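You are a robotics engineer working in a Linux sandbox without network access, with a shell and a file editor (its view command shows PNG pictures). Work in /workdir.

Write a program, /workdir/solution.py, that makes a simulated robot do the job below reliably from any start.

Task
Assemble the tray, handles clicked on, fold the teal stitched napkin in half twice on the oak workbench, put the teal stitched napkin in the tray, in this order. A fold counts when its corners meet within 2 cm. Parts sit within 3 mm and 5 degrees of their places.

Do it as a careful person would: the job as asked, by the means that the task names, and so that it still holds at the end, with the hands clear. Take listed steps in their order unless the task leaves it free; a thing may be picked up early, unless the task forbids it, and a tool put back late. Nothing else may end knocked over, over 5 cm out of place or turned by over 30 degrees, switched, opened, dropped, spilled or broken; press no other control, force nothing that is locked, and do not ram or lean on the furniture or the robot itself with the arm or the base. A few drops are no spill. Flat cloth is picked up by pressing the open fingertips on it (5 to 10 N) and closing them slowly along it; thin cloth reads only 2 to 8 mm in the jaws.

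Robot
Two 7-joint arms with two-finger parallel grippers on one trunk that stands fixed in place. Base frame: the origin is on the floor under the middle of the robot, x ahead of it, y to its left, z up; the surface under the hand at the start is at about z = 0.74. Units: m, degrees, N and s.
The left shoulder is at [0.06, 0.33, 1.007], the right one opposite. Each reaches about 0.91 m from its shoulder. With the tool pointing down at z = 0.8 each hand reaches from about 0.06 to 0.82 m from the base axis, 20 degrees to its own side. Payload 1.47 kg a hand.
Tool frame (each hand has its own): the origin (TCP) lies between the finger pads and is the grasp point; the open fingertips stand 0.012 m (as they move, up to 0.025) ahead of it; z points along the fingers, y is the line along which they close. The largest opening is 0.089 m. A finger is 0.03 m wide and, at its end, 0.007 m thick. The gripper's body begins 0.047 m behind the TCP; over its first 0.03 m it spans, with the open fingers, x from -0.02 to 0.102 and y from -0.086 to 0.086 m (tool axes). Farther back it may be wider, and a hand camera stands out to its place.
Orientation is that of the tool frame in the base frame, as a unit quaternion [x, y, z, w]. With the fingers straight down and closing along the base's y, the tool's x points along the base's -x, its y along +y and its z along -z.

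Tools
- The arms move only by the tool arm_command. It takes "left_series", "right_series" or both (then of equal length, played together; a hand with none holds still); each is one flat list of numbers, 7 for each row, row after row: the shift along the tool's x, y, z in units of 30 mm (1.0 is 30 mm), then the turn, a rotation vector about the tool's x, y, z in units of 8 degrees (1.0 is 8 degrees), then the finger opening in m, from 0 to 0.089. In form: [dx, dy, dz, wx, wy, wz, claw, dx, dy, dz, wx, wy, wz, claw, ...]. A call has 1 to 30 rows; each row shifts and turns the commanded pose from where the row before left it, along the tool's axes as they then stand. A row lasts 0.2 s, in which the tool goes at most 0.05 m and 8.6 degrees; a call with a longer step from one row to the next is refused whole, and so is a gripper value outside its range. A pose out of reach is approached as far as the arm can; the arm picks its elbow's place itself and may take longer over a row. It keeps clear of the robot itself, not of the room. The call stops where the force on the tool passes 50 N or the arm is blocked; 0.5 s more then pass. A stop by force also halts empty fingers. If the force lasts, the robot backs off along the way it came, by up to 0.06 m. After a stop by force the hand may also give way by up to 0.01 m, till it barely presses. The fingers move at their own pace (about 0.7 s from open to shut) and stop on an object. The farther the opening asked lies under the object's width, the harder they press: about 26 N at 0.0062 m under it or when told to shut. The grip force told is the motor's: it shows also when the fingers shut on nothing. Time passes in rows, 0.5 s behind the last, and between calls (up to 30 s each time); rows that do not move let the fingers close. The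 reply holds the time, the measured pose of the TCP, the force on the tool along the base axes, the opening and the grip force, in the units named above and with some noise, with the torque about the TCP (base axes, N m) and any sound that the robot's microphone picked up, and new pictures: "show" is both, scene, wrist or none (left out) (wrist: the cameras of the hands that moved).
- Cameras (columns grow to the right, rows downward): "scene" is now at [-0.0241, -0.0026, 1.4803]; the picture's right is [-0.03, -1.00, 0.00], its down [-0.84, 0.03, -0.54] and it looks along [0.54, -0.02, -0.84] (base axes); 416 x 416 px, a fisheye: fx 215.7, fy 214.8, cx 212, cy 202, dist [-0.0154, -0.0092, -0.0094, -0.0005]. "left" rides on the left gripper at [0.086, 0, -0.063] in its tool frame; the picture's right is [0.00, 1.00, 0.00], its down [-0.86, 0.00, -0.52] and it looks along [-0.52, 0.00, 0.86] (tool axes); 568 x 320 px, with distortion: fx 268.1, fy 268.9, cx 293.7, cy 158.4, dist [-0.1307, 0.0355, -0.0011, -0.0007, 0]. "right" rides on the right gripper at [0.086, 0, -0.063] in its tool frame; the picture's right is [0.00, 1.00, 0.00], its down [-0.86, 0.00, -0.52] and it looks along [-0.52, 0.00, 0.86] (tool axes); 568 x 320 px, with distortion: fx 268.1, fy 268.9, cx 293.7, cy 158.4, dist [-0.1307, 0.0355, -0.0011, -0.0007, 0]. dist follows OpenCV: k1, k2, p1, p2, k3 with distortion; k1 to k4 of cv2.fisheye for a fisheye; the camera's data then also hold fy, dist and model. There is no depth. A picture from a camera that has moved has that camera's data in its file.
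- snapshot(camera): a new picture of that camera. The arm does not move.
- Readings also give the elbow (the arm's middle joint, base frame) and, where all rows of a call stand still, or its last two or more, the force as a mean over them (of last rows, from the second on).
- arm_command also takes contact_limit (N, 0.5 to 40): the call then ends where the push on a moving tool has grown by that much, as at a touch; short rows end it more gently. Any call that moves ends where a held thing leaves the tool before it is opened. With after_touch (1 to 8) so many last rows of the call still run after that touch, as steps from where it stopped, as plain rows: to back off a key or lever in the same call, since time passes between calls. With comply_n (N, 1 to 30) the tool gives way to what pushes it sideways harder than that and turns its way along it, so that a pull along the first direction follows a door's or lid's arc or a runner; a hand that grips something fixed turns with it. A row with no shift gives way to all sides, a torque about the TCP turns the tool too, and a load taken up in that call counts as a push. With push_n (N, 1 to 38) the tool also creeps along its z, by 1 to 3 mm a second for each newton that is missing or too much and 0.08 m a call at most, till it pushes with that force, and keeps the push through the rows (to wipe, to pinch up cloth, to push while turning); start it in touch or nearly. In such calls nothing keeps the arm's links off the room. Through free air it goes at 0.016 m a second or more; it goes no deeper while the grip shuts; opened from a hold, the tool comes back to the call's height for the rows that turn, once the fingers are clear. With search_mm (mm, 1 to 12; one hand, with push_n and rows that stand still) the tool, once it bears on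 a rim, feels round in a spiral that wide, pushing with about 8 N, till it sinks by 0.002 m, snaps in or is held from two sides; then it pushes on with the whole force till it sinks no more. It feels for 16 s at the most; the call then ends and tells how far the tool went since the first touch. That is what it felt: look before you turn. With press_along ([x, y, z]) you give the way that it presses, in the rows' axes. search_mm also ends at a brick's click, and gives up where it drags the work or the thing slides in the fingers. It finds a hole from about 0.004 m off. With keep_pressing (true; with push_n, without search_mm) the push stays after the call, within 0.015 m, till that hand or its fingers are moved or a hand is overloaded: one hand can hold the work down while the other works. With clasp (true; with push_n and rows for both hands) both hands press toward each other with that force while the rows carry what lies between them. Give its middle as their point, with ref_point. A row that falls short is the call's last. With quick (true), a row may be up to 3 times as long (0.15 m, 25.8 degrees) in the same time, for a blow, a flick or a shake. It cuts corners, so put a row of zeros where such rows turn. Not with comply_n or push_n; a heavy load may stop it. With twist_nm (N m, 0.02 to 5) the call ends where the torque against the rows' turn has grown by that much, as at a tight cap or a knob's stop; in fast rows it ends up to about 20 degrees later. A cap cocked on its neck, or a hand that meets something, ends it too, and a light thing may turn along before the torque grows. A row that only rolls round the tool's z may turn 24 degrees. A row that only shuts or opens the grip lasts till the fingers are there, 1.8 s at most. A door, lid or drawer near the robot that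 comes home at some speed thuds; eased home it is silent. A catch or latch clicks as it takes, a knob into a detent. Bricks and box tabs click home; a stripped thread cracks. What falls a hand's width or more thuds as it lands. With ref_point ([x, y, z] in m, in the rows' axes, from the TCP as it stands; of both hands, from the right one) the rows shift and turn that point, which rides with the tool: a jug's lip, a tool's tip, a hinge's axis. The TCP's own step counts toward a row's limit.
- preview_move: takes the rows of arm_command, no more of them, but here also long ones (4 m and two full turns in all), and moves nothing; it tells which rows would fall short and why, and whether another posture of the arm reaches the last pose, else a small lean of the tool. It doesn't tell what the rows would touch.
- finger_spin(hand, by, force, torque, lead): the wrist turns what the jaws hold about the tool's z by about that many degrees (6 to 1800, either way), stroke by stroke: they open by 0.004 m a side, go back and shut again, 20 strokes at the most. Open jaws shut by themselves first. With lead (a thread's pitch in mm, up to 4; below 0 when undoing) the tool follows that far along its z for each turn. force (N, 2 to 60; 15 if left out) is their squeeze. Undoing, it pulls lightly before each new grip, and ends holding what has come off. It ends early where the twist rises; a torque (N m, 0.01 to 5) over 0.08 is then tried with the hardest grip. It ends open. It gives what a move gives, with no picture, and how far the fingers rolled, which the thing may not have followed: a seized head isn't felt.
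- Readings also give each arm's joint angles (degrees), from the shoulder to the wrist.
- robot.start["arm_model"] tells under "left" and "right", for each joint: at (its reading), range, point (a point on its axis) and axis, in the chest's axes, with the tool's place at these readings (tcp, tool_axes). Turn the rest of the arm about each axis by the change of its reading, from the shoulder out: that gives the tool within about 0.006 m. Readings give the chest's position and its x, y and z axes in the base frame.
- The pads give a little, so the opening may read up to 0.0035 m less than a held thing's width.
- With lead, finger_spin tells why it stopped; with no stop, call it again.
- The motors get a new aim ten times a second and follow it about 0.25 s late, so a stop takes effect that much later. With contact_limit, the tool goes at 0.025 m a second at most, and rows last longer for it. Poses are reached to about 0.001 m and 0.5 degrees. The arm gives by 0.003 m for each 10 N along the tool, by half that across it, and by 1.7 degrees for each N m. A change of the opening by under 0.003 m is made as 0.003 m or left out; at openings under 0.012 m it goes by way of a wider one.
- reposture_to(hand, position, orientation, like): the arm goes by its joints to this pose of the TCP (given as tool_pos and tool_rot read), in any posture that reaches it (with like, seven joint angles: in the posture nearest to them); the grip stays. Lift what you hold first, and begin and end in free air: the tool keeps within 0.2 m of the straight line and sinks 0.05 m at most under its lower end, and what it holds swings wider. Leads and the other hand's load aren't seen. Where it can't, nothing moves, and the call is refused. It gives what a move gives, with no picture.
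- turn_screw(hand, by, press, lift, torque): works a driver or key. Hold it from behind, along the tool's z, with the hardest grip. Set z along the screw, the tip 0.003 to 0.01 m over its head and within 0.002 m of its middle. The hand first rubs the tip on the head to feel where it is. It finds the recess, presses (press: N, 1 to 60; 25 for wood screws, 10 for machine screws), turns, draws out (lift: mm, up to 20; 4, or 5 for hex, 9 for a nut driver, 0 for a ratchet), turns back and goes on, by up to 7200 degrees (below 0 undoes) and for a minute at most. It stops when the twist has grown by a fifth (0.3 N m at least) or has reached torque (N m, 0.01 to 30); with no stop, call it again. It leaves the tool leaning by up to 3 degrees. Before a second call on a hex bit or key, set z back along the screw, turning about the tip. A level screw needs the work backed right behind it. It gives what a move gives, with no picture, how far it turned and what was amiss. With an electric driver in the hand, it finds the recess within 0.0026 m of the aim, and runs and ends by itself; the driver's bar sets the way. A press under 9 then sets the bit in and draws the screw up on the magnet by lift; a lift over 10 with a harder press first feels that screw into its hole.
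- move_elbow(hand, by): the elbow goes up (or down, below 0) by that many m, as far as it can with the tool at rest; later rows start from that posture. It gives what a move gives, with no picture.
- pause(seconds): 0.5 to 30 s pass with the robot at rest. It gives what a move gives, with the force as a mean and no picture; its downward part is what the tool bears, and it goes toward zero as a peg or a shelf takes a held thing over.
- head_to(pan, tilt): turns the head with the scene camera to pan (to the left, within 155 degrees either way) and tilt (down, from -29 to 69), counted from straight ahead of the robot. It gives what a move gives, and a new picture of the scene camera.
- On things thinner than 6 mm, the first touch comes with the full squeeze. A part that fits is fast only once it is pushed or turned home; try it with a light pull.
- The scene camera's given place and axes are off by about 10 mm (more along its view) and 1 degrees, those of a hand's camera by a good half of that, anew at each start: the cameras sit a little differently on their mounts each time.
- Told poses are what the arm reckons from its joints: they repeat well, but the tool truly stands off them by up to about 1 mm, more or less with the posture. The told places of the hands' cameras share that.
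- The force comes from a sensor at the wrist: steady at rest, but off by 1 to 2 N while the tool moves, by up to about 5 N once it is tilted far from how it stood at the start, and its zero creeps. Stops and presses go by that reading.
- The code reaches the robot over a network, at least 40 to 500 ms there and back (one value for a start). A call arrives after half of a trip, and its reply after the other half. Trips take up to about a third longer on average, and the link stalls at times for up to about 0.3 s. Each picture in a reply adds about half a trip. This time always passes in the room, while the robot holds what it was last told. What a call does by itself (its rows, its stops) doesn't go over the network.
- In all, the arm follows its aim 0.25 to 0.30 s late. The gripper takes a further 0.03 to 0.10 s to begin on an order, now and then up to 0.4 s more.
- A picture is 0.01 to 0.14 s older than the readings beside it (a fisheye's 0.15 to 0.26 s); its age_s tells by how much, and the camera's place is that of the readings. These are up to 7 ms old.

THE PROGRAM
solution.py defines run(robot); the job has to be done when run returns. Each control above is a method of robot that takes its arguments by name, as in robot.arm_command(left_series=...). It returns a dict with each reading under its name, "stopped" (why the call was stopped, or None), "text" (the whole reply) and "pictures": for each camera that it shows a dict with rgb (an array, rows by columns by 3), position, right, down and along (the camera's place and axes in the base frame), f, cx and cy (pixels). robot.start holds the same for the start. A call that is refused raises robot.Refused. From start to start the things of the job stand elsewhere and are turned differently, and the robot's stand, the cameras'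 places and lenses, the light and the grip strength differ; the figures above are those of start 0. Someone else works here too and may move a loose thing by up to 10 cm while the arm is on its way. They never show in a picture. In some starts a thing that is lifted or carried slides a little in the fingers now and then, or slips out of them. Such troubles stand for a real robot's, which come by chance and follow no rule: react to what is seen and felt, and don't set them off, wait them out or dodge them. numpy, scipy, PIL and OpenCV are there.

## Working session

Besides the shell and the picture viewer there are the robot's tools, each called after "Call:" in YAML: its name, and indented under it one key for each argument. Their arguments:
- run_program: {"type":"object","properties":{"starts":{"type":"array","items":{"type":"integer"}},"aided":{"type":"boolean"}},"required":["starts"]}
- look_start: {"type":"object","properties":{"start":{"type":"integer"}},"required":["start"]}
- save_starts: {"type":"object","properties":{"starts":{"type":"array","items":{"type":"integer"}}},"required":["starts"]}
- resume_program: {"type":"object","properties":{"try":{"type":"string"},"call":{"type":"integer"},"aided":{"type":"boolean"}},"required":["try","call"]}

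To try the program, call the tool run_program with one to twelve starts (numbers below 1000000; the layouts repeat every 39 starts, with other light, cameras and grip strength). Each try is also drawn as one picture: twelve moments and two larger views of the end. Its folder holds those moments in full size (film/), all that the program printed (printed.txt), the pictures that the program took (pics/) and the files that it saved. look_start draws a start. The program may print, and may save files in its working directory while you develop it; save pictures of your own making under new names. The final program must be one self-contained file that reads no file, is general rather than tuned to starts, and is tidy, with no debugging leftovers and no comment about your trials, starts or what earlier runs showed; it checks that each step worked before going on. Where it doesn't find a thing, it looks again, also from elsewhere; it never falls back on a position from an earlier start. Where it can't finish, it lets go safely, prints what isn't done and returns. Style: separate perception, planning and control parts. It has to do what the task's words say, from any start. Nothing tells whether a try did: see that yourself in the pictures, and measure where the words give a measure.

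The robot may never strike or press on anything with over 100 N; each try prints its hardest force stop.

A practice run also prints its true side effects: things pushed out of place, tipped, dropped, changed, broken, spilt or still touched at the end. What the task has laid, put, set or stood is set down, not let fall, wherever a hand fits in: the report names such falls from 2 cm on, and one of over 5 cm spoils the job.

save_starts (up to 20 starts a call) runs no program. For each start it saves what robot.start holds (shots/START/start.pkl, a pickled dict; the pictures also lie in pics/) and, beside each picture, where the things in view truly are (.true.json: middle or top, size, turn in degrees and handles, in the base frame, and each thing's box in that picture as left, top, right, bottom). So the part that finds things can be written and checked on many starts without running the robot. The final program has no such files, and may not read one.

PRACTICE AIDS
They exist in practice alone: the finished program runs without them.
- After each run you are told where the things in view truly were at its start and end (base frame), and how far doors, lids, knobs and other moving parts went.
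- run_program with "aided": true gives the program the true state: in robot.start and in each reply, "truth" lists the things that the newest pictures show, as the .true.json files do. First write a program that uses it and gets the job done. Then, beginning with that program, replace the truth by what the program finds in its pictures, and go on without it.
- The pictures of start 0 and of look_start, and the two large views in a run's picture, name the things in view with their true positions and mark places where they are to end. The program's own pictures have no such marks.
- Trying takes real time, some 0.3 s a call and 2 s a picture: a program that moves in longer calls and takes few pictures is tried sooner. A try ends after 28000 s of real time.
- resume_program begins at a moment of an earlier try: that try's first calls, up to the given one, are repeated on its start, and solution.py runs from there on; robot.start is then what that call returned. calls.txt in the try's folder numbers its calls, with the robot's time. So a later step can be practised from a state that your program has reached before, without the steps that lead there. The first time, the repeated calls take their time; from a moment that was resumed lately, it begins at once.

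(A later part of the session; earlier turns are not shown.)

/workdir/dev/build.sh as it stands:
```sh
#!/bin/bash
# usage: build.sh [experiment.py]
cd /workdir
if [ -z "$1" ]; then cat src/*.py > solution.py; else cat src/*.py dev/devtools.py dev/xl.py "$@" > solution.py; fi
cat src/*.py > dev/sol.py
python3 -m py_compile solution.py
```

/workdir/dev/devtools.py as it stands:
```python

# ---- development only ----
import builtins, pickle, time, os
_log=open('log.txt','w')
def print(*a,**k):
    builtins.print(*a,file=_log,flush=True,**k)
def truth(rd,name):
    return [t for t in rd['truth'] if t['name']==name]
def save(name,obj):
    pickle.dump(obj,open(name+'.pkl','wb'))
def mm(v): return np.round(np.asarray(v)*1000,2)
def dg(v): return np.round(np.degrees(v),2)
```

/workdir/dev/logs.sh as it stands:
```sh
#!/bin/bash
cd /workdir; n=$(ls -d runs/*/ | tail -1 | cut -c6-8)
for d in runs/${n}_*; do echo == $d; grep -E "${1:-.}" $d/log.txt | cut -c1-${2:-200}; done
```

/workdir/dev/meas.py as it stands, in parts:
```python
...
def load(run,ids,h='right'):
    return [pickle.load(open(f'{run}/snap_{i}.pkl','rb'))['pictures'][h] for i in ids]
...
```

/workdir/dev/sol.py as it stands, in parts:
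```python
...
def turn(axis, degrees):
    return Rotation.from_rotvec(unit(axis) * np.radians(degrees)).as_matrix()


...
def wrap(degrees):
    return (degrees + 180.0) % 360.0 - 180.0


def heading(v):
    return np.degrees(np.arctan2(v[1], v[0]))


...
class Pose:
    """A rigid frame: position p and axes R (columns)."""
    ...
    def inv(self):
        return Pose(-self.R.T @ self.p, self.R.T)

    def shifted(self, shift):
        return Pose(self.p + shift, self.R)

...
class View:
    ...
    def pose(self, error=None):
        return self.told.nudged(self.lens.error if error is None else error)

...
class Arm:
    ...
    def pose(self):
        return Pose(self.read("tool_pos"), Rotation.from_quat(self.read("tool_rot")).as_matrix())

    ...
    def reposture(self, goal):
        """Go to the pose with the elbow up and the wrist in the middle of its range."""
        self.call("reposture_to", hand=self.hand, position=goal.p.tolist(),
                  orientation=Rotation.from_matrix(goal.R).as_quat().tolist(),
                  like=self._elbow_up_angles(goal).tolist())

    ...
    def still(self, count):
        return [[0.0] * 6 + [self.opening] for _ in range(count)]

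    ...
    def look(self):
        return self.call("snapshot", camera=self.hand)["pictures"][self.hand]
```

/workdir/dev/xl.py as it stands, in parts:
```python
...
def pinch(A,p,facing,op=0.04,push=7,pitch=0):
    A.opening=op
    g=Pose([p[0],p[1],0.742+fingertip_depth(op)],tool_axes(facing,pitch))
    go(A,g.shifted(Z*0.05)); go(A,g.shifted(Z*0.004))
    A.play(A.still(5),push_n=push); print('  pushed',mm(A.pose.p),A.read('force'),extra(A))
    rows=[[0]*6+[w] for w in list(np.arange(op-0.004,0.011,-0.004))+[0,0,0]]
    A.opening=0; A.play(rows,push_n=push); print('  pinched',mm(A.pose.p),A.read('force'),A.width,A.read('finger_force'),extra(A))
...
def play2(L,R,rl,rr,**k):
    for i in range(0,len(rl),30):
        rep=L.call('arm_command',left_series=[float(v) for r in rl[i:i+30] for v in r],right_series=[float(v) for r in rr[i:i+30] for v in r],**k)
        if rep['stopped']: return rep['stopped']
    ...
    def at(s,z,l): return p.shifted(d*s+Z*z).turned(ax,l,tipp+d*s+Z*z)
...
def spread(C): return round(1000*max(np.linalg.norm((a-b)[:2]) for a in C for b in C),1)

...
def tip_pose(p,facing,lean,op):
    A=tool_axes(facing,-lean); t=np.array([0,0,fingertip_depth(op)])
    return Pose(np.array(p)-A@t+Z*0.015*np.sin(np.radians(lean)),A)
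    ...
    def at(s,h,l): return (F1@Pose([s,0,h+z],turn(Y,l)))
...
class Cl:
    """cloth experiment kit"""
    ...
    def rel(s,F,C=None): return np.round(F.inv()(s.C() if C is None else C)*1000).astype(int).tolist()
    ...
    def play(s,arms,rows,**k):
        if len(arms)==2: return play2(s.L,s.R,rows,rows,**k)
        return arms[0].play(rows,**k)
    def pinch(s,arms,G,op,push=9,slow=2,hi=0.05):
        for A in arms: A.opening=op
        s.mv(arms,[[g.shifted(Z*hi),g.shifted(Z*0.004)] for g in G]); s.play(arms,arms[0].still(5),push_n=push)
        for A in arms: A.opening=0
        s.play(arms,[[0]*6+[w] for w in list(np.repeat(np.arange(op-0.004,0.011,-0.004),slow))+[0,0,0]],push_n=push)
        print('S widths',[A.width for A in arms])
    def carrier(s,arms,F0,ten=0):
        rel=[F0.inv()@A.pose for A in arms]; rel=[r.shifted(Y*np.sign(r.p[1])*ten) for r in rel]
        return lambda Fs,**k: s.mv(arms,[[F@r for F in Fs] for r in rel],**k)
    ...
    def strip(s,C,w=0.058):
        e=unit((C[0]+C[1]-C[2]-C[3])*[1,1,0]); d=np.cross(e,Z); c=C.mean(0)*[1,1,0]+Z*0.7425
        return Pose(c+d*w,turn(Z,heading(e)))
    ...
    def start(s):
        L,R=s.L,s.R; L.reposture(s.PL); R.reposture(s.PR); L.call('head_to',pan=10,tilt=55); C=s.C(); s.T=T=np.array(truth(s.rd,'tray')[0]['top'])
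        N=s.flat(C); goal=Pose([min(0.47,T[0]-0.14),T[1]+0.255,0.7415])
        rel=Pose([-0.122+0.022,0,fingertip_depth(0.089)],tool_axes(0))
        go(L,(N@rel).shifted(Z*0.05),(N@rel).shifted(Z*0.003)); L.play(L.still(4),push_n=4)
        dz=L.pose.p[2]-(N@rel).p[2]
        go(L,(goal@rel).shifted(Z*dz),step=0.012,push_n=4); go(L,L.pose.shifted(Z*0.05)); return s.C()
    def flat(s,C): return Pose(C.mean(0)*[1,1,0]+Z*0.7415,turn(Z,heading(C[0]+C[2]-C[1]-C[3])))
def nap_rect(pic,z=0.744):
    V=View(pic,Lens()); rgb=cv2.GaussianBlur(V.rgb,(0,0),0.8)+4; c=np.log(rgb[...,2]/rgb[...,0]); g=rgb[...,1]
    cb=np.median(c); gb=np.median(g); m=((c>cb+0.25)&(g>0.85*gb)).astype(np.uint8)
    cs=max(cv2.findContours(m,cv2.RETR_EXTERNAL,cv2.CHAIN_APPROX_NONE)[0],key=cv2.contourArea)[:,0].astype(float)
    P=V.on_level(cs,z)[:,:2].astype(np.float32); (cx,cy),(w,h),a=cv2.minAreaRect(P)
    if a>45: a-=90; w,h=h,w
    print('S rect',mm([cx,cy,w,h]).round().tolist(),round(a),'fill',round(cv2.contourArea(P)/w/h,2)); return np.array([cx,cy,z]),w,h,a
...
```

```bash
cd /workdir; dev/logs.sh 'VARIANT|RESULT|^S (widths|again|pinch|tent|hang)|Trace' 130 | sed 's/S widths/w/; s/S again/a/; s/, /,/g; s/0\.00//g' | awk '/^(w|a) /{printf "%s ",$0; next}{print}'
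```

```text
== runs/031_start0
VARIANT op=0.045,ten=0.0,sh=3
w [35,29] S pinch [[-17,1],[24,1],[-19,0],[22,1]]
S tent [[-20,-2],[33,3],[-26,-2],[28,3]] 2 29
S hang [[-1,120,-119],[-7,127,-101],[2,-124,-114],[-3,-114,-111]]
RESULT1 [[-17.0,-8.0],[-6.0,-8.0]] 0.756
w [49] S pinch [[-25,6,0],[-24,8,0],[21,7,0],[21,7,0]]
S hang [[-5,66,-109],[5,62,-107],[-10,63,-111],[-15,61,-98]]
RESULT2 12.5 [[-103,65,-3],[-99,57,-3],[-105,68,-3],[-96,62,3]] 0.765
w [43] S pinch [[19,4,0],[19,3,0],[20,4,0],[22,3,0]]
S hang [[-1,67,-87],[2,63,-88],[-6,70,-87],[-12,51,-81]]
RESULT3 18.0 [[-87,58,-3],[-85,52,-3],[-86,62,-1],[-69,57,3]] 0.767
== runs/031_start1
VARIANT op=0.062,ten=15,sh=15
w [49,64] S pinch [[-26,0],[32,3],[-27,0],[29,3]]
S tent [[-36,4],[39,3],[-33,3],[37,3]] 23 64
S hang [[-3,124,-99],[-5,125,-97],[7,-117,-105],[-13,-115,-102]]
RESULT1 [[-1.0,0.0],[-2.0,-2.0]] 0.753
w [64] a [67] a [67] w [67] a [61] a [64] w [67] a [67] a [64] w [67] a [67] a [64] S pinch [[-24,5,0],[-26,6,0],[17,1,0],[24,6,1]]
S hang [[6,94,-135],[3,83,-92],[41,-77,-135],[-20,63,-95]]
RESULT2 175.6 [[-121,100,-3],[-85,85,6],[-107,-75,-3],[-91,56,15]] 0.773
w [43] S pinch [[10,-5,0],[17,-6,4],[1,4,0],[20,-4,1]]
S hang [[60,81,-131],[-3,58,-83],[65,-68,-131],[-20,39,-81]]
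RESULT3 151.5 [[-35,71,-1],[-46,66,14],[-56,-79,-3],[-40,47,15]] 0.776
== runs/031_start11
VARIANT op=0.04,ten=3,sh=15
w [32,29] S pinch [[-17,0],[22,2],[-19,0],[21,2]]
S tent [[-29,2],[27,-1],[-29,1],[28,-1]] 29 29
S hang [[-8,122,-111],[-10,118,-109],[-2,-122,-111],[-8,-119,-109]]
RESULT1 [[-1.0,3.0],[-5.0,2.0]] 0.75
w [23] S pinch [[-22,3,0],[-23,4,0],[19,4,0],[31,9,1]]
S hang [[27,58,-103],[30,58,-98],[-3,55,-112],[-6,47,-102]]
RESULT2 11.3 [[-102,50,-2],[-94,56,-3],[-103,57,-2],[-94,58,3]] 0.76
w [68] a [72] a [68] w [72] a [72] a [76] w [76] a [76] a [76] w [76] a [76] a [72] S pinch [[14,-8,0],[13,-8,0],[16,-6,0],[17,-2,-1]]
S hang [[14,39,-86],[9,49,-82],[-7,52,-82],[-24,49,-70]]
RESULT3 22.8 [[-53,51,0],[-49,57,-3],[-48,56,-1],[-32,60,3]] 0.77
== runs/031_start12
VARIANT op=0.04,ten=15,sh=3
w [32,29] S pinch [[-18,-1],[25,2],[-18,0],[20,3]]
S tent [[-30,0],[30,1],[-30,1],[28,1]] 19 29
S hang [[0,120,-114],[-20,124,-104],[-2,-123,-113],[-7,-118,-109]]
RESULT1 [[-15.0,-7.0],[-2.0,-7.0]] 0.755
w [64] a [32] S pinch [[-24,6,-1],[-25,9,0],[22,9,-1],[24,9,0]]
S hang [[-10,68,-103],[18,69,-99],[-10,62,-108],[-16,64,-95]]
RESULT2 11.0 [[-97,64,-2],[-93,63,-3],[-101,69,-1],[-90,69,2]] 0.765
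w [35] S pinch [[22,5,0],[21,5,0],[26,5,0],[23,0,0]]
S hang [[-15,76,-80],[-13,78,-78],[-16,76,-82],[-29,65,-73]]
RESULT3 9.5 [[-45,70,-2],[-43,71,-3],[-48,69,-1],[-39,66,2]] 0.765
== runs/031_start13
VARIANT op=0.045,ten=15,sh=15,b=0.028
w [36,27] S pinch [[-19,-1],[24,3],[-23,-1],[21,3]]
S tent [[-26,-2],[32,4],[-31,-3],[26,4]] 21 27
S hang [[20,118,-102],[-10,128,-99],[1,-123,-105],[-11,-113,-111]]
RESULT1 [[-5.0,-4.0],[-6.0,-4.0]] 0.759
w [27] S pinch [[-22,3,0],[-26,4,0],[26,7,0],[24,6,0]]
S hang [[7,62,-107],[17,57,-101],[6,80,-96],[-5,64,-96]]
RESULT2 23.2 [[-102,58,-2],[-93,55,-3],[-96,78,-3],[-89,71,1]] 0.762
w [36] S pinch [[13,-1,0],[12,0,0],[13,0,0],[20,-1,0]]
S hang [[-11,69,-99],[1,69,-98],[-19,77,-94],[-19,65,-83]]
RESULT3 33.0 [[-92,63,1],[-88,67,-3],[-83,71,0],[-59,63,3]] 0.773
== runs/031_start2
VARIANT op=0.045,ten=15,sh=15,b=0.014
w [36,27] S pinch [[-19,0],[22,1],[-20,-1],[22,1]]
S tent [[-27,1],[25,-1],[-27,1],[28,-1]] 23 27
S hang [[-4,123,-111],[-6,116,-112],[-3,-121,-112],[-8,-118,-107]]
RESULT1 [[4.0,3.0],[-5.0,1.0]] 0.752
w [63] a [63] a [63] w [67] a [63] a [67] w [71] a [67] a [63] w [71] a [76] a [61] S pinch [[-20,0,0],[-20,1,0],[25,13,0],[28,15,0]]
S hang [[8,22,-135],[2,70,-99],[-5,14,-135],[-27,60,-97]]
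RESULT2 74.7 [[-120,27,-3],[-86,79,-3],[-133,21,-3],[-88,71,-1]] 0.766
w [36] S pinch [[17,-1,0],[13,-4,0],[17,-1,0],[15,-5,0]]
S hang [[67,11,-131],[13,52,-102],[64,-11,-131],[-32,41,-92]]
RESULT3 80.6 [[-41,15,-3],[-62,71,-3],[-46,-8,-3],[-56,46,-1]] 0.777
== runs/031_start22
VARIANT op=0.04,ten=0.0,sh=0.0
w [21,27] S pinch [[-17,-1],[21,-1],[-18,-1],[25,-1]]
S tent [[-26,-1],[27,-2],[-27,0],[29,-1]] 21 23
S hang [[0,121,-110],[-4,123,-110],[10,-122,-112],[-10,-119,-110]]
RESULT1 [[1.0,-2.0],[3.0,-2.0]] 0.749
w [71] a [71] a [71] w [67] a [71] a [71] w [63] a [23] S pinch [[-19,-3,0],[-26,4,-1],[22,-4,0],[23,-5,0]]
S hang [[2,61,-103],[9,68,-95],[1,42,-107],[-29,43,-95]]
RESULT2 25.2 [[-101,57,-1],[-90,67,-3],[-104,46,-2],[-95,54,2]] 0.757
w [61] a [61] a [32] S pinch [[13,-3,0],[11,-3,0],[20,0,1],[19,-4,0]]
S hang [[-5,59,-99],[-3,58,-99],[-6,45,-94],[-19,38,-85]]
RESULT3 18.0 [[-42,61,-1],[-39,68,-3],[-39,50,-1],[-32,52,2]] 0.763
== runs/031_start24
VARIANT op=0.045,ten=15,sh=45
w [23,29] S pinch [[-15,0],[25,3],[-19,0],[23,3]]
w [23,29] S pinch [[-25,5],[23,1],[-19,4],[23,1]]
S tent [[-24,-2],[33,1],[-26,-3],[29,1]] 23 29
S hang [[-8,117,-118],[-11,123,-101],[-4,-127,-115],[-9,-119,-105]]
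RESULT1 [[-15.0,-4.0],[-19.0,-4.0]] 0.749
w [65] a [59] a [23] S pinch [[-20,6,-1],[-28,12,0],[12,5,-1],[31,17,1]]
S hang [[7,68,-106],[19,53,-102],[-2,68,-124],[-1,52,-98]]
RESULT2 29.1 [[-100,70,-3],[-96,53,-4],[-118,72,-3],[-96,56,2]] 0.768
w [52] a [59] a [59] w [43] S pinch [[16,-2,0],[14,-1,0],[19,0,0],[23,0,-1]]
S hang [[4,71,-92],[15,49,-91],[-2,77,-102],[-11,52,-77]]
RESULT3 34.7 [[-54,75,-3],[-54,56,-3],[-64,84,-3],[-40,59,2]] 0.769
== runs/031_start26
VARIANT op=0.045,ten=0.0,sh=0.0
w [36,27] S pinch [[-18,0],[26,2],[-20,0],[21,3]]
S tent [[-27,2],[31,2],[-24,2],[27,3]] 24 27
S hang [[-3,124,-109],[-5,126,-104],[-3,-121,-115],[-7,-117,-111]]
RESULT1 [[-4.0,-2.0],[-4.0,-3.0]] 0.753
w [64] a [68] a [68] w [68] a [56] a [68] w [64] a [72] a [72] w [64] a [68] a [64] S pinch [[-23,5,0],[-27,9,0],[19,5,0],[24,9,1]]
S hang [[34,121,-135],[8,78,-95],[-9,-69,-135],[-24,58,-96]]
RESULT2 190.8 [[-116,109,-3],[-46,100,6],[-153,-58,-3],[-54,77,8]] 0.78
w [68] a [68] a [72] w [72] a [72] a [68] w [72] a [72] a [72] w [72] a [68] a [64] S pinch [[17,-6,0],[9,-9,-2],[22,-4,0],[16,-9,-4]]
S hang [[78,46,-130],[-6,55,-103],[11,-2,-131],[-28,45,-81]]
RESULT3 108.8 [[-42,54,-2],[-83,74,13],[-130,-10,-3],[-61,61,8]] 0.764
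== runs/031_start4
VARIANT op=0.045,ten=3,sh=3
w [44,21] S pinch [[-17,-1],[23,1],[-22,-2],[23,1]]
S tent [[-19,-9],[32,-1],[-31,-9],[30,-1]] 21 21
S hang [[-12,111,-121],[-14,120,-104],[5,-132,-109],[-13,-120,-108]]
RESULT1 [[-14.0,-12.0],[1.0,-10.0]] 0.754
w [65] a [32] S pinch [[-27,7,0],[-25,7,0],[19,14,0],[28,16,0]]
S hang [[4,75,-94],[2,60,-103],[-8,68,-114],[-12,67,-93]]
RESULT2 26.9 [[-92,73,-1],[-94,60,-3],[-112,68,-3],[-86,75,2]] 0.761
w [61] a [44] S pinch [[19,3,0],[14,2,0],[18,3,0],[19,-1,0]]
S hang [[-22,66,-72],[-8,51,-83],[-30,55,-90],[-30,63,-60]]
RESULT3 33.2 [[-40,66,-3],[-46,49,-3],[-60,56,-3],[-29,68,1]] 0.768
== runs/031_start61
VARIANT op=0.045,ten=3,sh=0.0
w [28,28] S pinch [[-18,0],[26,3],[-19,0],[24,2]]
w [32,28] S pinch [[-18,-1],[22,0],[-21,-1],[24,0]]
S tent [[-23,2],[24,-1],[-24,1],[28,-1]] 24 28
S hang [[3,122,-106],[-9,119,-110],[1,-119,-114],[-4,-118,-110]]
RESULT1 [[-14.0,-4.0],[-4.0,-6.0]] 0.755
w [32] S pinch [[-27,7,0],[-32,14,0],[23,14,0],[27,14,0]]
S hang [[-1,70,-108],[3,66,-102],[-5,65,-112],[-11,67,-97]]
RESULT2 47.5 [[-102,65,-3],[-60,60,-3],[-107,67,-3],[-94,67,1]] 0.765
w [52] a [48] S pinch [[19,6,0],[16,1,0],[20,6,0],[18,0,0]]
S hang [[-3,67,-72],[-9,61,-48],[-9,68,-76],[-31,54,-62]]
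RESULT3 25.5 [[-36,70,-3],[-15,65,-3],[-40,70,-3],[-28,62,1]] 0.773
== runs/031_start9
VARIANT op=0.036,ten=15,sh=15
w [27,27] S pinch [[-17,1],[20,2],[-17,1],[20,2]]
S tent [[-27,-1],[25,1],[-29,-1],[24,1]] 24 27
S hang [[-4,120,-114],[-11,122,-109],[-4,-124,-115],[-9,-119,-111]]
RESULT1 [[-18.0,-10.0],[-3.0,-10.0]] 0.754
w [4] S pinch [[-24,7,0],[-25,10,0],[24,11,0],[27,11,1]]
S hang [[10,79,-99],[13,67,-105],[-3,83,-104],[-15,68,-90]]
RESULT2 24.7 [[-82,76,-3],[-71,67,-4],[-84,88,-3],[-71,83,1]] 0.759
w [8] a [76] a [76] w [4] S pinch [[14,-3,0],[13,-3,1],[16,-3,0],[21,-2,-1]]
S hang [[-5,55,-94],[-4,66,-84],[-4,69,-94],[-8,68,-74]]
RESULT3 41.2 [[-11,60,-1],[-4,69,-3],[-9,79,-3],[21,86,-2]] 0.771
```

```bash
cd /workdir && cat >> dev/xl.py <<'EOF'
def lay4(K,arms,F0,F1,length,lean=25,ten=0,over=0.02,ze=0.009,rel=0.03,drag=0.04,lifted=0,name=None):
    mv=K.carrier(arms,F0,ten); at=lambda x,h,l:F1@Pose([x,0,h],turn(Y,l))
    s0=-length-0.02-drag; st=at(s0,length+over,0); up=Z*(length+over-lifted)
    mv([F0.shifted(up)]+[Pose(F0.p+t*(st.p-F0.p)*[1,1,0]+up,turn(Z,t*wrap(heading(st.R[:,0])-heading(F0.R[:,0])))@F0.R) for t in(0.25,0.5,0.75)]+[st],step=0.02,rest=3); print('S hang',K.rel(st))
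    mv([at(s0+0.005,length+0.004,0),at(s0+0.035,length-0.012,0),at(s0+0.035+0.6*length,0.45*length,lean/2),at(-drag+0.01,0.025,lean),at(-0.008,0.016,lean),at(0,ze,lean)],step=0.015,rest=1); print('S laid',K.rel(F1))
    if name: save(name,arms[0].look())
    for A in arms: A.opening=rel
    K.play(arms,arms[0].still(3)); mv([at(0.02,0.05,lean),at(0.02,0.08,0)],step=0.02)
def firm2(K,arms,gf,ops,push=8,lim=0.005):
    for t,op in enumerate(ops):
        K.pinch(arms,gf(op,t),op,push,slow=1,hi=0.03)
        if not all(A.width<lim for A in arms):
            rows=[[[0]*6+[w if A.width>=lim else 0] for w in (0.014,0.014,0.014,0,0,0,0)] for A in arms]
            (play2(K.L,K.R,*rows,push_n=3) if len(arms)==2 else arms[0].play(rows[0],push_n=3)); print('S again',[A.width for A in arms])
        if all(A.width<lim for A in arms) or t==len(ops)-1: return
        for A in arms: A.opening=op+0.006
        K.play(arms,[[0]*6+[w] for w in np.arange(0.012,op+0.0061,0.004)],push_n=6); K.mv(arms,[[A.pose.shifted(Z*0.02)] for A in arms])
EOF
cat > dev/x_n12.py <<'EOF'
def run(robot):
    v=dict(op=0.04,lean=25,ze=0.009,rel=0.03,drag=0.04,off=0.025,op2=0.04,off3=0.015,op3=0.04,ten=0.0015,sh=0.0,psi=-1,sh2=0.0,b=0.018,in3=0.022); K=Cl(robot,v); L,R=K.L,K.R
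    def top(n,c): C=K.top(n,c); return C,nap_rect(pickle.load(open(n+'.pkl','rb')))
    C=K.start(); T=K.T; op=v['op']; kw={k:v[k] for k in('lean','ze','rel','drag')}
    for t in range(4):
        C=K.C(); N=K.flat(C); e=N.R[:,1]
        G=[tip_pose(((C[a]+C[b])/2-s*e*v['b']-N.R[:,0]*v['sh'])*[1,1,0]+Z*0.7415,heading(s*e),0,op) for a,b,s in((0,1,1),(2,3,-1))]
        K.pinch([L,R],G,op,9); d=N.inv()(K.C())-N.inv()(C); print('S pinch',np.round(d[:,0]*1000).astype(int).tolist())
        if max(abs(d[0,0]+d[1,0]),abs(d[2,0]+d[3,0]))<0.009 or t==3: break
        L.opening=R.opening=op+0.01; K.play([L,R],[[0]*6+[w] for w in np.arange(0.012,op+0.0101,0.004)],push_n=6); K.mv([L,R],[[A.pose.shifted(Z*0.02)] for A in (L,R)])
    F1=Pose([0.46,T[1]+0.245,0.7415]); lay4(K,[L,R],N,F1,0.114,ten=v['ten'],name='l1',**kw)
    R.reposture(K.PR); C,(c,w,h,a)=top('w1',F1([-0.04,0,0])); print('RESULT1',[mm((C[a]-C[b]))[:2].tolist() for a,b in((0,1),(2,3))],K.topz)
    F0=K.strip(C); op=v['op2']
    F0=F0.shifted(-F0.R[:,0]*v['sh2']); arms=[L]
    firm2(K,arms,lambda op,t:[tip_pose(F0([0,v['off']+0.004*t,0]),heading(-F0.R[:,1])+v['psi'],0,op)],[op,0.06,0.036,0.054]); print('S pinch',K.rel(F0,K.C()-C+F0.p))
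    F1=Pose([0.47,T[1]+0.215,0.7435]); lay4(K,arms,F0,F1,0.114,name='l2',**kw)
    C,(c,w,h,a)=top('w2',F1([-0.04,0,0])); print('RESULT2',spread(C),K.rel(F1),K.topz)
    op=v['op3']; S=Pose(c,turn(Z,a)); k=S.inv()(C)
    F0=S@Pose([w/2-v['in3'],0,0]); off=v['off3']; F1=Pose([0.47,T[1]+0.215,0.7435])
    firm2(K,[L],lambda op,t:[tip_pose(F0([0,off+0.004*t,0]),a+90,0,op)],[op,0.034,0.048]); print('S pinch',K.rel(F0,K.C()-C+F0.p))
    kw['drag']=0.02; lay4(K,[L],F0,F1,0.105,**kw)
    C,_=top('w3',F1([-0.04,0,0])); print('RESULT3',spread(C),K.rel(F1),K.topz)
EOF
cat > dev/queue.txt <<'EOF'
op2=0.04,off=0.02
op2=0.04,off=0.03
op2=0.04,off=0.025,lean=10,ze=0.006
op2=0.036,off=0.025
op2=0.036,off=0.032,lean=10,ze=0.006
op2=0.04,off=0.025,sh=-0.0015,op3=0.034,in3=0.016
op2=0.04,off=0.03,sh=-0.0015,op3=0.034,in3=0.016,lean=10,ze=0.006
op2=0.032,off=0.03,sh=-0.0015,op3=0.034,in3=0.016
op2=0.06,off=0.025
op2=0.06,off=0.02,lean=10,ze=0.006
EOF
dev/build.sh dev/x_n12.py
cat > dev/cl.sh <<'EOF'
#!/bin/bash
cd /workdir; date; dev/logs.sh "${1:-VARIANT|RESULT|^S (widths|again|pinch|tent|hang|laid)|Trace}" 130 | sed 's/S widths/w/; s/S again/a/; s/, /,/g; s/^S //; s/runs.//' | awk '/^(w|a) /{printf "%s ",$0; next}{print}'
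EOF
chmod +x dev/cl.sh
```

```text
(no output)
```

Call:
run_program:
  starts: [0,1,2,4,9,11,12,13,22,24]
  aided: true

```text
start 0: the program ran to its end; ended at 107 s after 38 calls; force stops 0; side effects: none; picture: runs/032_start0/film.png
truly, at the start (base frame, m): notched tray side middle [0.588, -0.17, 0.767], turned 0.0 degrees; plain tray side middle [0.588, -0.216, 0.763], turned 0.0 degrees; notched tray side middle [0.588, -0.262, 0.767], turned 0.0 degrees; plain tray side middle [0.588, -0.308, 0.763], turned 0.0 degrees; brass handle middle [0.738, -0.337, 0.744], turned -130.0 degrees; brass handle middle [0.463, -0.348, 0.748], turned -152.0 degrees; teal stitched napkin middle [0.542, 0.271, 0.741], its own corners [[0.634, 0.118, 0.741], [0.694, 0.354, 0.742], [0.456, 0.418, 0.741], [0.395, 0.182, 0.743]], 100% lying open; oak workbench top [0.598, -0.34, 0.74], turned -90.0 degrees; tray top [0.588, -0.025, 0.754], turned -90.0 degrees; tray parts board middle [0.588, -0.16, 0.751], turned -90.0 degrees; napkin tray middle [0.588, -0.025, 0.75], turned -90.0 degrees
truly, at the end (base frame, m): notched tray side middle [0.588, -0.17, 0.767], turned 0.0 degrees; plain tray side middle [0.588, -0.216, 0.763], turned 0.0 degrees; notched tray side middle [0.588, -0.262, 0.767], turned 0.0 degrees; plain tray side middle [0.588, -0.308, 0.763], turned 0.0 degrees; brass handle middle [0.738, -0.337, 0.744], turned -130.0 degrees; brass handle middle [0.463, -0.348, 0.748], turned -152.0 degrees; teal stitched napkin middle [0.43, 0.178, 0.748], its own corners [[0.37, 0.232, 0.741], [0.37, 0.221, 0.742], [0.375, 0.24, 0.741], [0.379, 0.243, 0.743]], 24% lying open; oak workbench top [0.598, -0.34, 0.74], turned -90.0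 degrees; tray top [0.588, -0.025, 0.754], turned -90.0 degrees; tray parts board middle [0.588, -0.16, 0.751], turned -90.0 degrees; napkin tray middle [0.588, -0.025, 0.75], turned -90.0 degrees

start 1: the program ran to its end; ended at 170 s after 50 calls; force stops 0; side effects: none; picture: runs/032_start1/film.png
truly, at the start (base frame, m): notched tray side middle [0.588, -0.17, 0.767], turned 0.0 degrees; plain tray side middle [0.588, -0.216, 0.763], turned 0.0 degrees; notched tray side middle [0.588, -0.262, 0.767], turned 0.0 degrees; plain tray side middle [0.588, -0.308, 0.763], turned 0.0 degrees; brass handle middle [0.636, -0.119, 0.758], turned -125.0 degrees; brass handle middle [0.58, -0.384, 0.75], turned 47.0 degrees; teal stitched napkin middle [0.62, 0.289, 0.741], its own corners [[0.699, 0.128, 0.741], [0.779, 0.359, 0.742], [0.547, 0.443, 0.741], [0.467, 0.212, 0.743]], 100% lying open; oak workbench top [0.598, -0.34, 0.74], turned -90.0 degrees; tray top [0.588, -0.025, 0.754], turned -90.0 degrees; napkin tray middle [0.588, -0.025, 0.75], turned -90.0 degrees
truly, at the end (base frame, m): notched tray side middle [0.588, -0.17, 0.767], turned 0.0 degrees; plain tray side middle [0.588, -0.216, 0.763], turned 0.0 degrees; notched tray side middle [0.588, -0.262, 0.767], turned 0.0 degrees; plain tray side middle [0.588, -0.308, 0.763], turned 0.0 degrees; brass handle middle [0.636, -0.119, 0.758], turned -125.0 degrees; brass handle middle [0.58, -0.384, 0.75], turned 47.0 degrees; teal stitched napkin middle [0.431, 0.201, 0.746], its own corners [[0.375, 0.269, 0.741], [0.371, 0.24, 0.742], [0.371, 0.238, 0.741], [0.405, 0.278, 0.742]], 26% lying open; oak workbench top [0.598, -0.34, 0.74], turned -90.0 degrees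; tray top [0.588, -0.025, 0.754], turned -90.0 degrees; tray parts board middle [0.588, -0.16, 0.751], turned -90.0 degrees; napkin tray middle [0.588, -0.025, 0.75], turned -90.0 degrees

start 2: the program ran to its end; ended at 145 s after 50 calls; force stops 0; side effects: none; picture: runs/032_start2/film.png
truly, at the start (base frame, m): notched tray side middle [0.638, -0.27, 0.767], turned 0.0 degrees; plain tray side middle [0.638, -0.316, 0.763], turned 0.0 degrees; notched tray side middle [0.638, -0.362, 0.767], turned 0.0 degrees; plain tray side middle [0.638, -0.408, 0.763], turned 0.0 degrees; brass handle middle [0.73, -0.445, 0.75], turned 35.0 degrees; brass handle middle [0.558, -0.462, 0.75], turned 84.0 degrees; teal stitched napkin middle [0.661, 0.178, 0.741], its own corners [[0.826, 0.109, 0.741], [0.735, 0.335, 0.742], [0.505, 0.246, 0.741], [0.596, 0.019, 0.743]], 100% lying open; oak workbench top [0.648, -0.44, 0.74], turned -90.0 degrees; tray top [0.638, -0.125, 0.754], turned -90.0 degrees; napkin tray middle [0.638, -0.125, 0.75], turned -90.0 degrees
truly, at the end (base frame, m): notched tray side middle [0.638, -0.27, 0.767], turned 0.0 degrees; plain tray side middle [0.638, -0.316, 0.763], turned 0.0 degrees; notched tray side middle [0.638, -0.362, 0.767], turned 0.0 degrees; plain tray side middle [0.638, -0.408, 0.763], turned 0.0 degrees; brass handle middle [0.558, -0.462, 0.75], turned 84.0 degrees; teal stitched napkin middle [0.405, 0.098, 0.751], its own corners [[0.394, 0.131, 0.74], [0.4, 0.148, 0.74], [0.373, 0.172, 0.741], [0.383, 0.147, 0.748]], 25% lying open; oak workbench top [0.648, -0.44, 0.74], turned -90.0 degrees; tray top [0.638, -0.125, 0.754], turned -90.0 degrees; tray parts board middle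 [0.638, -0.26, 0.751], turned -90.0 degrees; napkin tray middle [0.638, -0.125, 0.75], turned -90.0 degrees

start 4: the program ran to its end; ended at 107 s after 37 calls; force stops 0; side effects: none; picture: runs/032_start4/film.png
truly, at the start (base frame, m): notched tray side middle [0.588, -0.17, 0.767], turned 0.0 degrees; plain tray side middle [0.588, -0.216, 0.763], turned 0.0 degrees; notched tray side middle [0.588, -0.262, 0.767], turned 0.0 degrees; plain tray side middle [0.588, -0.308, 0.763], turned 0.0 degrees; brass handle middle [0.62, -0.43, 0.747], turned 50.0 degrees; brass handle middle [0.529, -0.4, 0.75], turned -177.0 degrees; teal stitched napkin middle [0.567, 0.287, 0.741], its own corners [[0.732, 0.219, 0.741], [0.64, 0.445, 0.742], [0.41, 0.354, 0.741], [0.503, 0.128, 0.743]], 100% lying open; oak workbench top [0.598, -0.34, 0.74], turned -90.0 degrees; tray top [0.588, -0.025, 0.754], turned -90.0 degrees; tray parts board middle [0.588, -0.16, 0.751], turned -90.0 degrees; napkin tray middle [0.588, -0.025, 0.75], turned -90.0 degrees
truly, at the end (base frame, m): notched tray side middle [0.588, -0.17, 0.767], turned 0.0 degrees; plain tray side middle [0.588, -0.216, 0.763], turned 0.0 degrees; notched tray side middle [0.588, -0.262, 0.767], turned 0.0 degrees; plain tray side middle [0.588, -0.308, 0.763], turned 0.0 degrees; brass handle middle [0.62, -0.43, 0.747], turned 50.0 degrees; brass handle middle [0.529, -0.4, 0.75], turned -177.0 degrees; teal stitched napkin middle [0.448, 0.189, 0.746], its own corners [[0.399, 0.259, 0.742], [0.398, 0.25, 0.741], [0.403, 0.252, 0.741], [0.398, 0.249, 0.747]], 23% lying open; oak workbench top [0.598, -0.34, 0.74], turned -90.0 degrees; tray top [0.588, -0.025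, 0.754], turned -90.0 degrees; tray parts board middle [0.588, -0.16, 0.751], turned -90.0 degrees; napkin tray middle [0.588, -0.025, 0.75], turned -90.0 degrees

start 9: the program ran to its end; ended at 150 s after 49 calls; force stops 0; side effects: none; picture: runs/032_start9/film.png
truly, at the start (base frame, m): notched tray side middle [0.638, -0.17, 0.767], turned 0.0 degrees; plain tray side middle [0.638, -0.216, 0.763], turned 0.0 degrees; notched tray side middle [0.638, -0.262, 0.767], turned 0.0 degrees; plain tray side middle [0.638, -0.308, 0.763], turned 0.0 degrees; brass handle middle [0.679, -0.122, 0.758], turned -66.0 degrees; brass handle middle [0.636, -0.13, 0.756], turned -69.0 degrees; teal stitched napkin middle [0.619, 0.284, 0.741], its own corners [[0.781, 0.207, 0.741], [0.7, 0.438, 0.742], [0.466, 0.359, 0.741], [0.547, 0.128, 0.743]], 100% lying open; oak workbench top [0.648, -0.34, 0.74], turned -90.0 degrees; tray top [0.638, -0.025, 0.754], turned -90.0 degrees; napkin tray middle [0.638, -0.025, 0.75], turned -90.0 degrees; tray parts board middle [0.638, -0.16, 0.751], turned -90.0 degrees
truly, at the end (base frame, m): notched tray side middle [0.638, -0.17, 0.767], turned 0.0 degrees; plain tray side middle [0.638, -0.216, 0.763], turned 0.0 degrees; notched tray side middle [0.638, -0.262, 0.767], turned 0.0 degrees; plain tray side middle [0.638, -0.308, 0.763], turned 0.0 degrees; brass handle middle [0.636, -0.13, 0.756], turned -69.0 degrees; teal stitched napkin middle [0.447, 0.19, 0.747], its own corners [[0.38, 0.244, 0.741], [0.391, 0.244, 0.742], [0.393, 0.241, 0.741], [0.387, 0.243, 0.746]], 23% lying open; oak workbench top [0.648, -0.34, 0.74], turned -90.0 degrees; tray top [0.638, -0.025, 0.754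], turned -90.0 degrees; tray parts board middle [0.638, -0.16, 0.751], turned -90.0 degrees; napkin tray middle [0.638, -0.025, 0.75], turned -90.0 degrees

start 11: the program ran to its end; ended at 125 s after 43 calls; force stops 0; side effects: none; picture: runs/032_start11/film.png
truly, at the start (base frame, m): notched tray side middle [0.638, -0.12, 0.767], turned 0.0 degrees; plain tray side middle [0.638, -0.166, 0.763], turned 0.0 degrees; notched tray side middle [0.638, -0.212, 0.767], turned 0.0 degrees; plain tray side middle [0.638, -0.258, 0.763], turned 0.0 degrees; brass handle middle [0.76, -0.385, 0.744], turned 28.0 degrees; brass handle middle [0.546, -0.341, 0.75], turned -95.0 degrees; teal stitched napkin middle [0.658, 0.313, 0.741], its own corners [[0.801, 0.205, 0.741], [0.768, 0.447, 0.742], [0.523, 0.416, 0.741], [0.556, 0.175, 0.743]], 100% lying open; oak workbench top [0.648, -0.29, 0.74], turned -90.0 degrees; tray top [0.638, 0.025, 0.754], turned -90.0 degrees; napkin tray middle [0.638, 0.025, 0.75], turned -90.0 degrees
truly, at the end (base frame, m): notched tray side middle [0.638, -0.12, 0.767], turned 0.0 degrees; plain tray side middle [0.638, -0.166, 0.763], turned 0.0 degrees; notched tray side middle [0.638, -0.212, 0.767], turned 0.0 degrees; plain tray side middle [0.638, -0.258, 0.763], turned 0.0 degrees; brass handle middle [0.546, -0.341, 0.75], turned -95.0 degrees; teal stitched napkin middle [0.437, 0.228, 0.749], its own corners [[0.37, 0.22, 0.742], [0.367, 0.233, 0.744], [0.37, 0.226, 0.741], [0.393, 0.286, 0.742]], 19% lying open; oak workbench top [0.648, -0.29, 0.74], turned -90.0 degrees; tray top [0.638, 0.025, 0.754], turned -90.0 degrees; tray parts board middle [0.638, -0.11, 0.751], turned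 -90.0 degrees; napkin tray middle [0.638, 0.025, 0.75], turned -90.0 degrees

start 12: the program ran to its end; ended at 184 s after 56 calls; force stops 0; side effects: none; picture: runs/032_start12/film.png
truly, at the start (base frame, m): notched tray side middle [0.688, -0.27, 0.767], turned 0.0 degrees; plain tray side middle [0.688, -0.316, 0.763], turned 0.0 degrees; notched tray side middle [0.688, -0.362, 0.767], turned 0.0 degrees; plain tray side middle [0.688, -0.408, 0.763], turned 0.0 degrees; brass handle middle [0.745, -0.5, 0.75], turned -105.0 degrees; brass handle middle [0.567, -0.49, 0.748], turned 24.0 degrees; teal stitched napkin middle [0.642, 0.208, 0.741], its own corners [[0.715, 0.045, 0.741], [0.803, 0.273, 0.742], [0.574, 0.364, 0.741], [0.486, 0.137, 0.743]], 100% lying open; oak workbench top [0.698, -0.44, 0.74], turned -90.0 degrees; tray top [0.688, -0.125, 0.754], turned -90.0 degrees
truly, at the end (base frame, m): notched tray side middle [0.688, -0.27, 0.767], turned 0.0 degrees; plain tray side middle [0.688, -0.316, 0.763], turned 0.0 degrees; notched tray side middle [0.688, -0.362, 0.767], turned 0.0 degrees; plain tray side middle [0.688, -0.408, 0.763], turned 0.0 degrees; brass handle middle [0.567, -0.49, 0.748], turned 24.0 degrees; teal stitched napkin middle [0.436, 0.095, 0.747], its own corners [[0.369, 0.147, 0.741], [0.378, 0.143, 0.741], [0.393, 0.15, 0.741], [0.377, 0.154, 0.741]], 26% lying open; tray top [0.688, -0.125, 0.754], turned -90.0 degrees; tray parts board middle [0.688, -0.26, 0.751], turned -90.0 degrees; napkin tray middle [0.688, -0.125, 0.75], turned -90.0 degrees

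start 13: the program ran to its end; ended at 181 s after 56 calls; force stops 0; side effects: none; picture: runs/032_start13/film.png
truly, at the start (base frame, m): notched tray side middle [0.588, -0.22, 0.767], turned 0.0 degrees; plain tray side middle [0.588, -0.266, 0.763], turned 0.0 degrees; notched tray side middle [0.588, -0.312, 0.767], turned 0.0 degrees; plain tray side middle [0.588, -0.358, 0.763], turned 0.0 degrees; brass handle middle [0.758, -0.283, 0.744], turned -58.0 degrees; brass handle middle [0.502, -0.395, 0.75], turned -167.0 degrees; teal stitched napkin middle [0.577, 0.235, 0.741], its own corners [[0.739, 0.159, 0.741], [0.658, 0.389, 0.742], [0.424, 0.31, 0.741], [0.505, 0.079, 0.743]], 100% lying open; oak workbench top [0.598, -0.39, 0.74], turned -90.0 degrees; tray top [0.588, -0.075, 0.754], turned -90.0 degrees; napkin tray middle [0.588, -0.075, 0.75], turned -90.0 degrees
truly, at the end (base frame, m): notched tray side middle [0.588, -0.22, 0.767], turned 0.0 degrees; plain tray side middle [0.588, -0.266, 0.763], turned 0.0 degrees; notched tray side middle [0.588, -0.312, 0.767], turned 0.0 degrees; plain tray side middle [0.588, -0.358, 0.763], turned 0.0 degrees; brass handle middle [0.502, -0.395, 0.75], turned -167.0 degrees; teal stitched napkin middle [0.473, 0.17, 0.748], its own corners [[0.392, 0.16, 0.741], [0.4, 0.223, 0.741], [0.438, 0.213, 0.755], [0.441, 0.173, 0.763]], 24% lying open; oak workbench top [0.598, -0.39, 0.74], turned -90.0 degrees; tray top [0.588, -0.075, 0.754], turned -90.0 degrees; tray parts board middle [0.588, -0.21, 0.751], turned -90.0 degrees; napkin tray middle [0.588, -0.075, 0.75], turned -90.0 degrees

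start 22: the program ran to its end; ended at 112 s after 37 calls; force stops 0; side effects: none; picture: runs/032_start22/film.png
truly, at the start (base frame, m): notched tray side middle [0.588, -0.32, 0.767], turned 0.0 degrees; plain tray side middle [0.588, -0.366, 0.763], turned 0.0 degrees; notched tray side middle [0.588, -0.412, 0.767], turned 0.0 degrees; plain tray side middle [0.588, -0.458, 0.763], turned 0.0 degrees; brass handle middle [0.666, -0.487, 0.75], turned -1.0 degrees; brass handle middle [0.491, -0.508, 0.75], turned -82.0 degrees; teal stitched napkin middle [0.551, 0.112, 0.741], its own corners [[0.685, -0.008, 0.741], [0.673, 0.236, 0.742], [0.426, 0.227, 0.741], [0.438, -0.017, 0.743]], 100% lying open; oak workbench top [0.598, -0.49, 0.74], turned -90.0 degrees; tray top [0.588, -0.175, 0.754], turned -90.0 degrees; napkin tray middle [0.588, -0.175, 0.75], turned -90.0 degrees; tray parts board middle [0.588, -0.31, 0.751], turned -90.0 degrees
truly, at the end (base frame, m): notched tray side middle [0.588, -0.32, 0.767], turned 0.0 degrees; plain tray side middle [0.588, -0.366, 0.763], turned 0.0 degrees; notched tray side middle [0.588, -0.412, 0.767], turned 0.0 degrees; plain tray side middle [0.588, -0.458, 0.763], turned 0.0 degrees; brass handle middle [0.491, -0.508, 0.75], turned -82.0 degrees; teal stitched napkin middle [0.445, 0.04, 0.748], its own corners [[0.393, 0.106, 0.741], [0.395, 0.1, 0.741], [0.404, 0.107, 0.741], [0.391, 0.097, 0.747]], 23% lying open; oak workbench top [0.598, -0.49, 0.74], turned -90.0 degrees; tray top [0.588, -0.175, 0.754], turned -90.0 degrees; tray parts board middle [0.588, -0.31, 0.751], turned -90.0 degrees; napkin tray middle [0.588, -0.175, 0.75], turned -90.0 degrees

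start 24: the program ran to its end; ended at 118 s after 37 calls; force stops 0; side effects: none; picture: runs/032_start24/film.png
truly, at the start (base frame, m): notched tray side middle [0.688, -0.12, 0.767], turned 0.0 degrees; plain tray side middle [0.688, -0.166, 0.763], turned 0.0 degrees; notched tray side middle [0.688, -0.212, 0.767], turned 0.0 degrees; plain tray side middle [0.688, -0.258, 0.763], turned 0.0 degrees; brass handle middle [0.737, -0.443, 0.744], turned -126.0 degrees; brass handle middle [0.594, -0.145, 0.75], turned -5.0 degrees; teal stitched napkin middle [0.624, 0.328, 0.741], its own corners [[0.778, 0.239, 0.741], [0.718, 0.475, 0.742], [0.478, 0.415, 0.741], [0.539, 0.179, 0.743]], 100% lying open; oak workbench top [0.698, -0.29, 0.74], turned -90.0 degrees; tray top [0.688, 0.025, 0.754], turned -90.0 degrees; napkin tray middle [0.688, 0.025, 0.75], turned -90.0 degrees
truly, at the end (base frame, m): notched tray side middle [0.688, -0.12, 0.767], turned 0.0 degrees; plain tray side middle [0.688, -0.166, 0.763], turned 0.0 degrees; notched tray side middle [0.688, -0.212, 0.767], turned 0.0 degrees; plain tray side middle [0.688, -0.258, 0.763], turned 0.0 degrees; brass handle middle [0.594, -0.145, 0.75], turned -5.0 degrees; teal stitched napkin middle [0.445, 0.247, 0.746], its own corners [[0.38, 0.309, 0.741], [0.393, 0.309, 0.741], [0.385, 0.291, 0.741], [0.4, 0.312, 0.744]], 24% lying open; oak workbench top [0.698, -0.29, 0.74], turned -90.0 degrees; tray top [0.688, 0.025, 0.754], turned -90.0 degrees; tray parts board middle [0.688, -0.11, 0.751], turned -90.0 degrees; napkin tray middle [0.688, 0.025, 0.75], turned -90.0 degrees
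```

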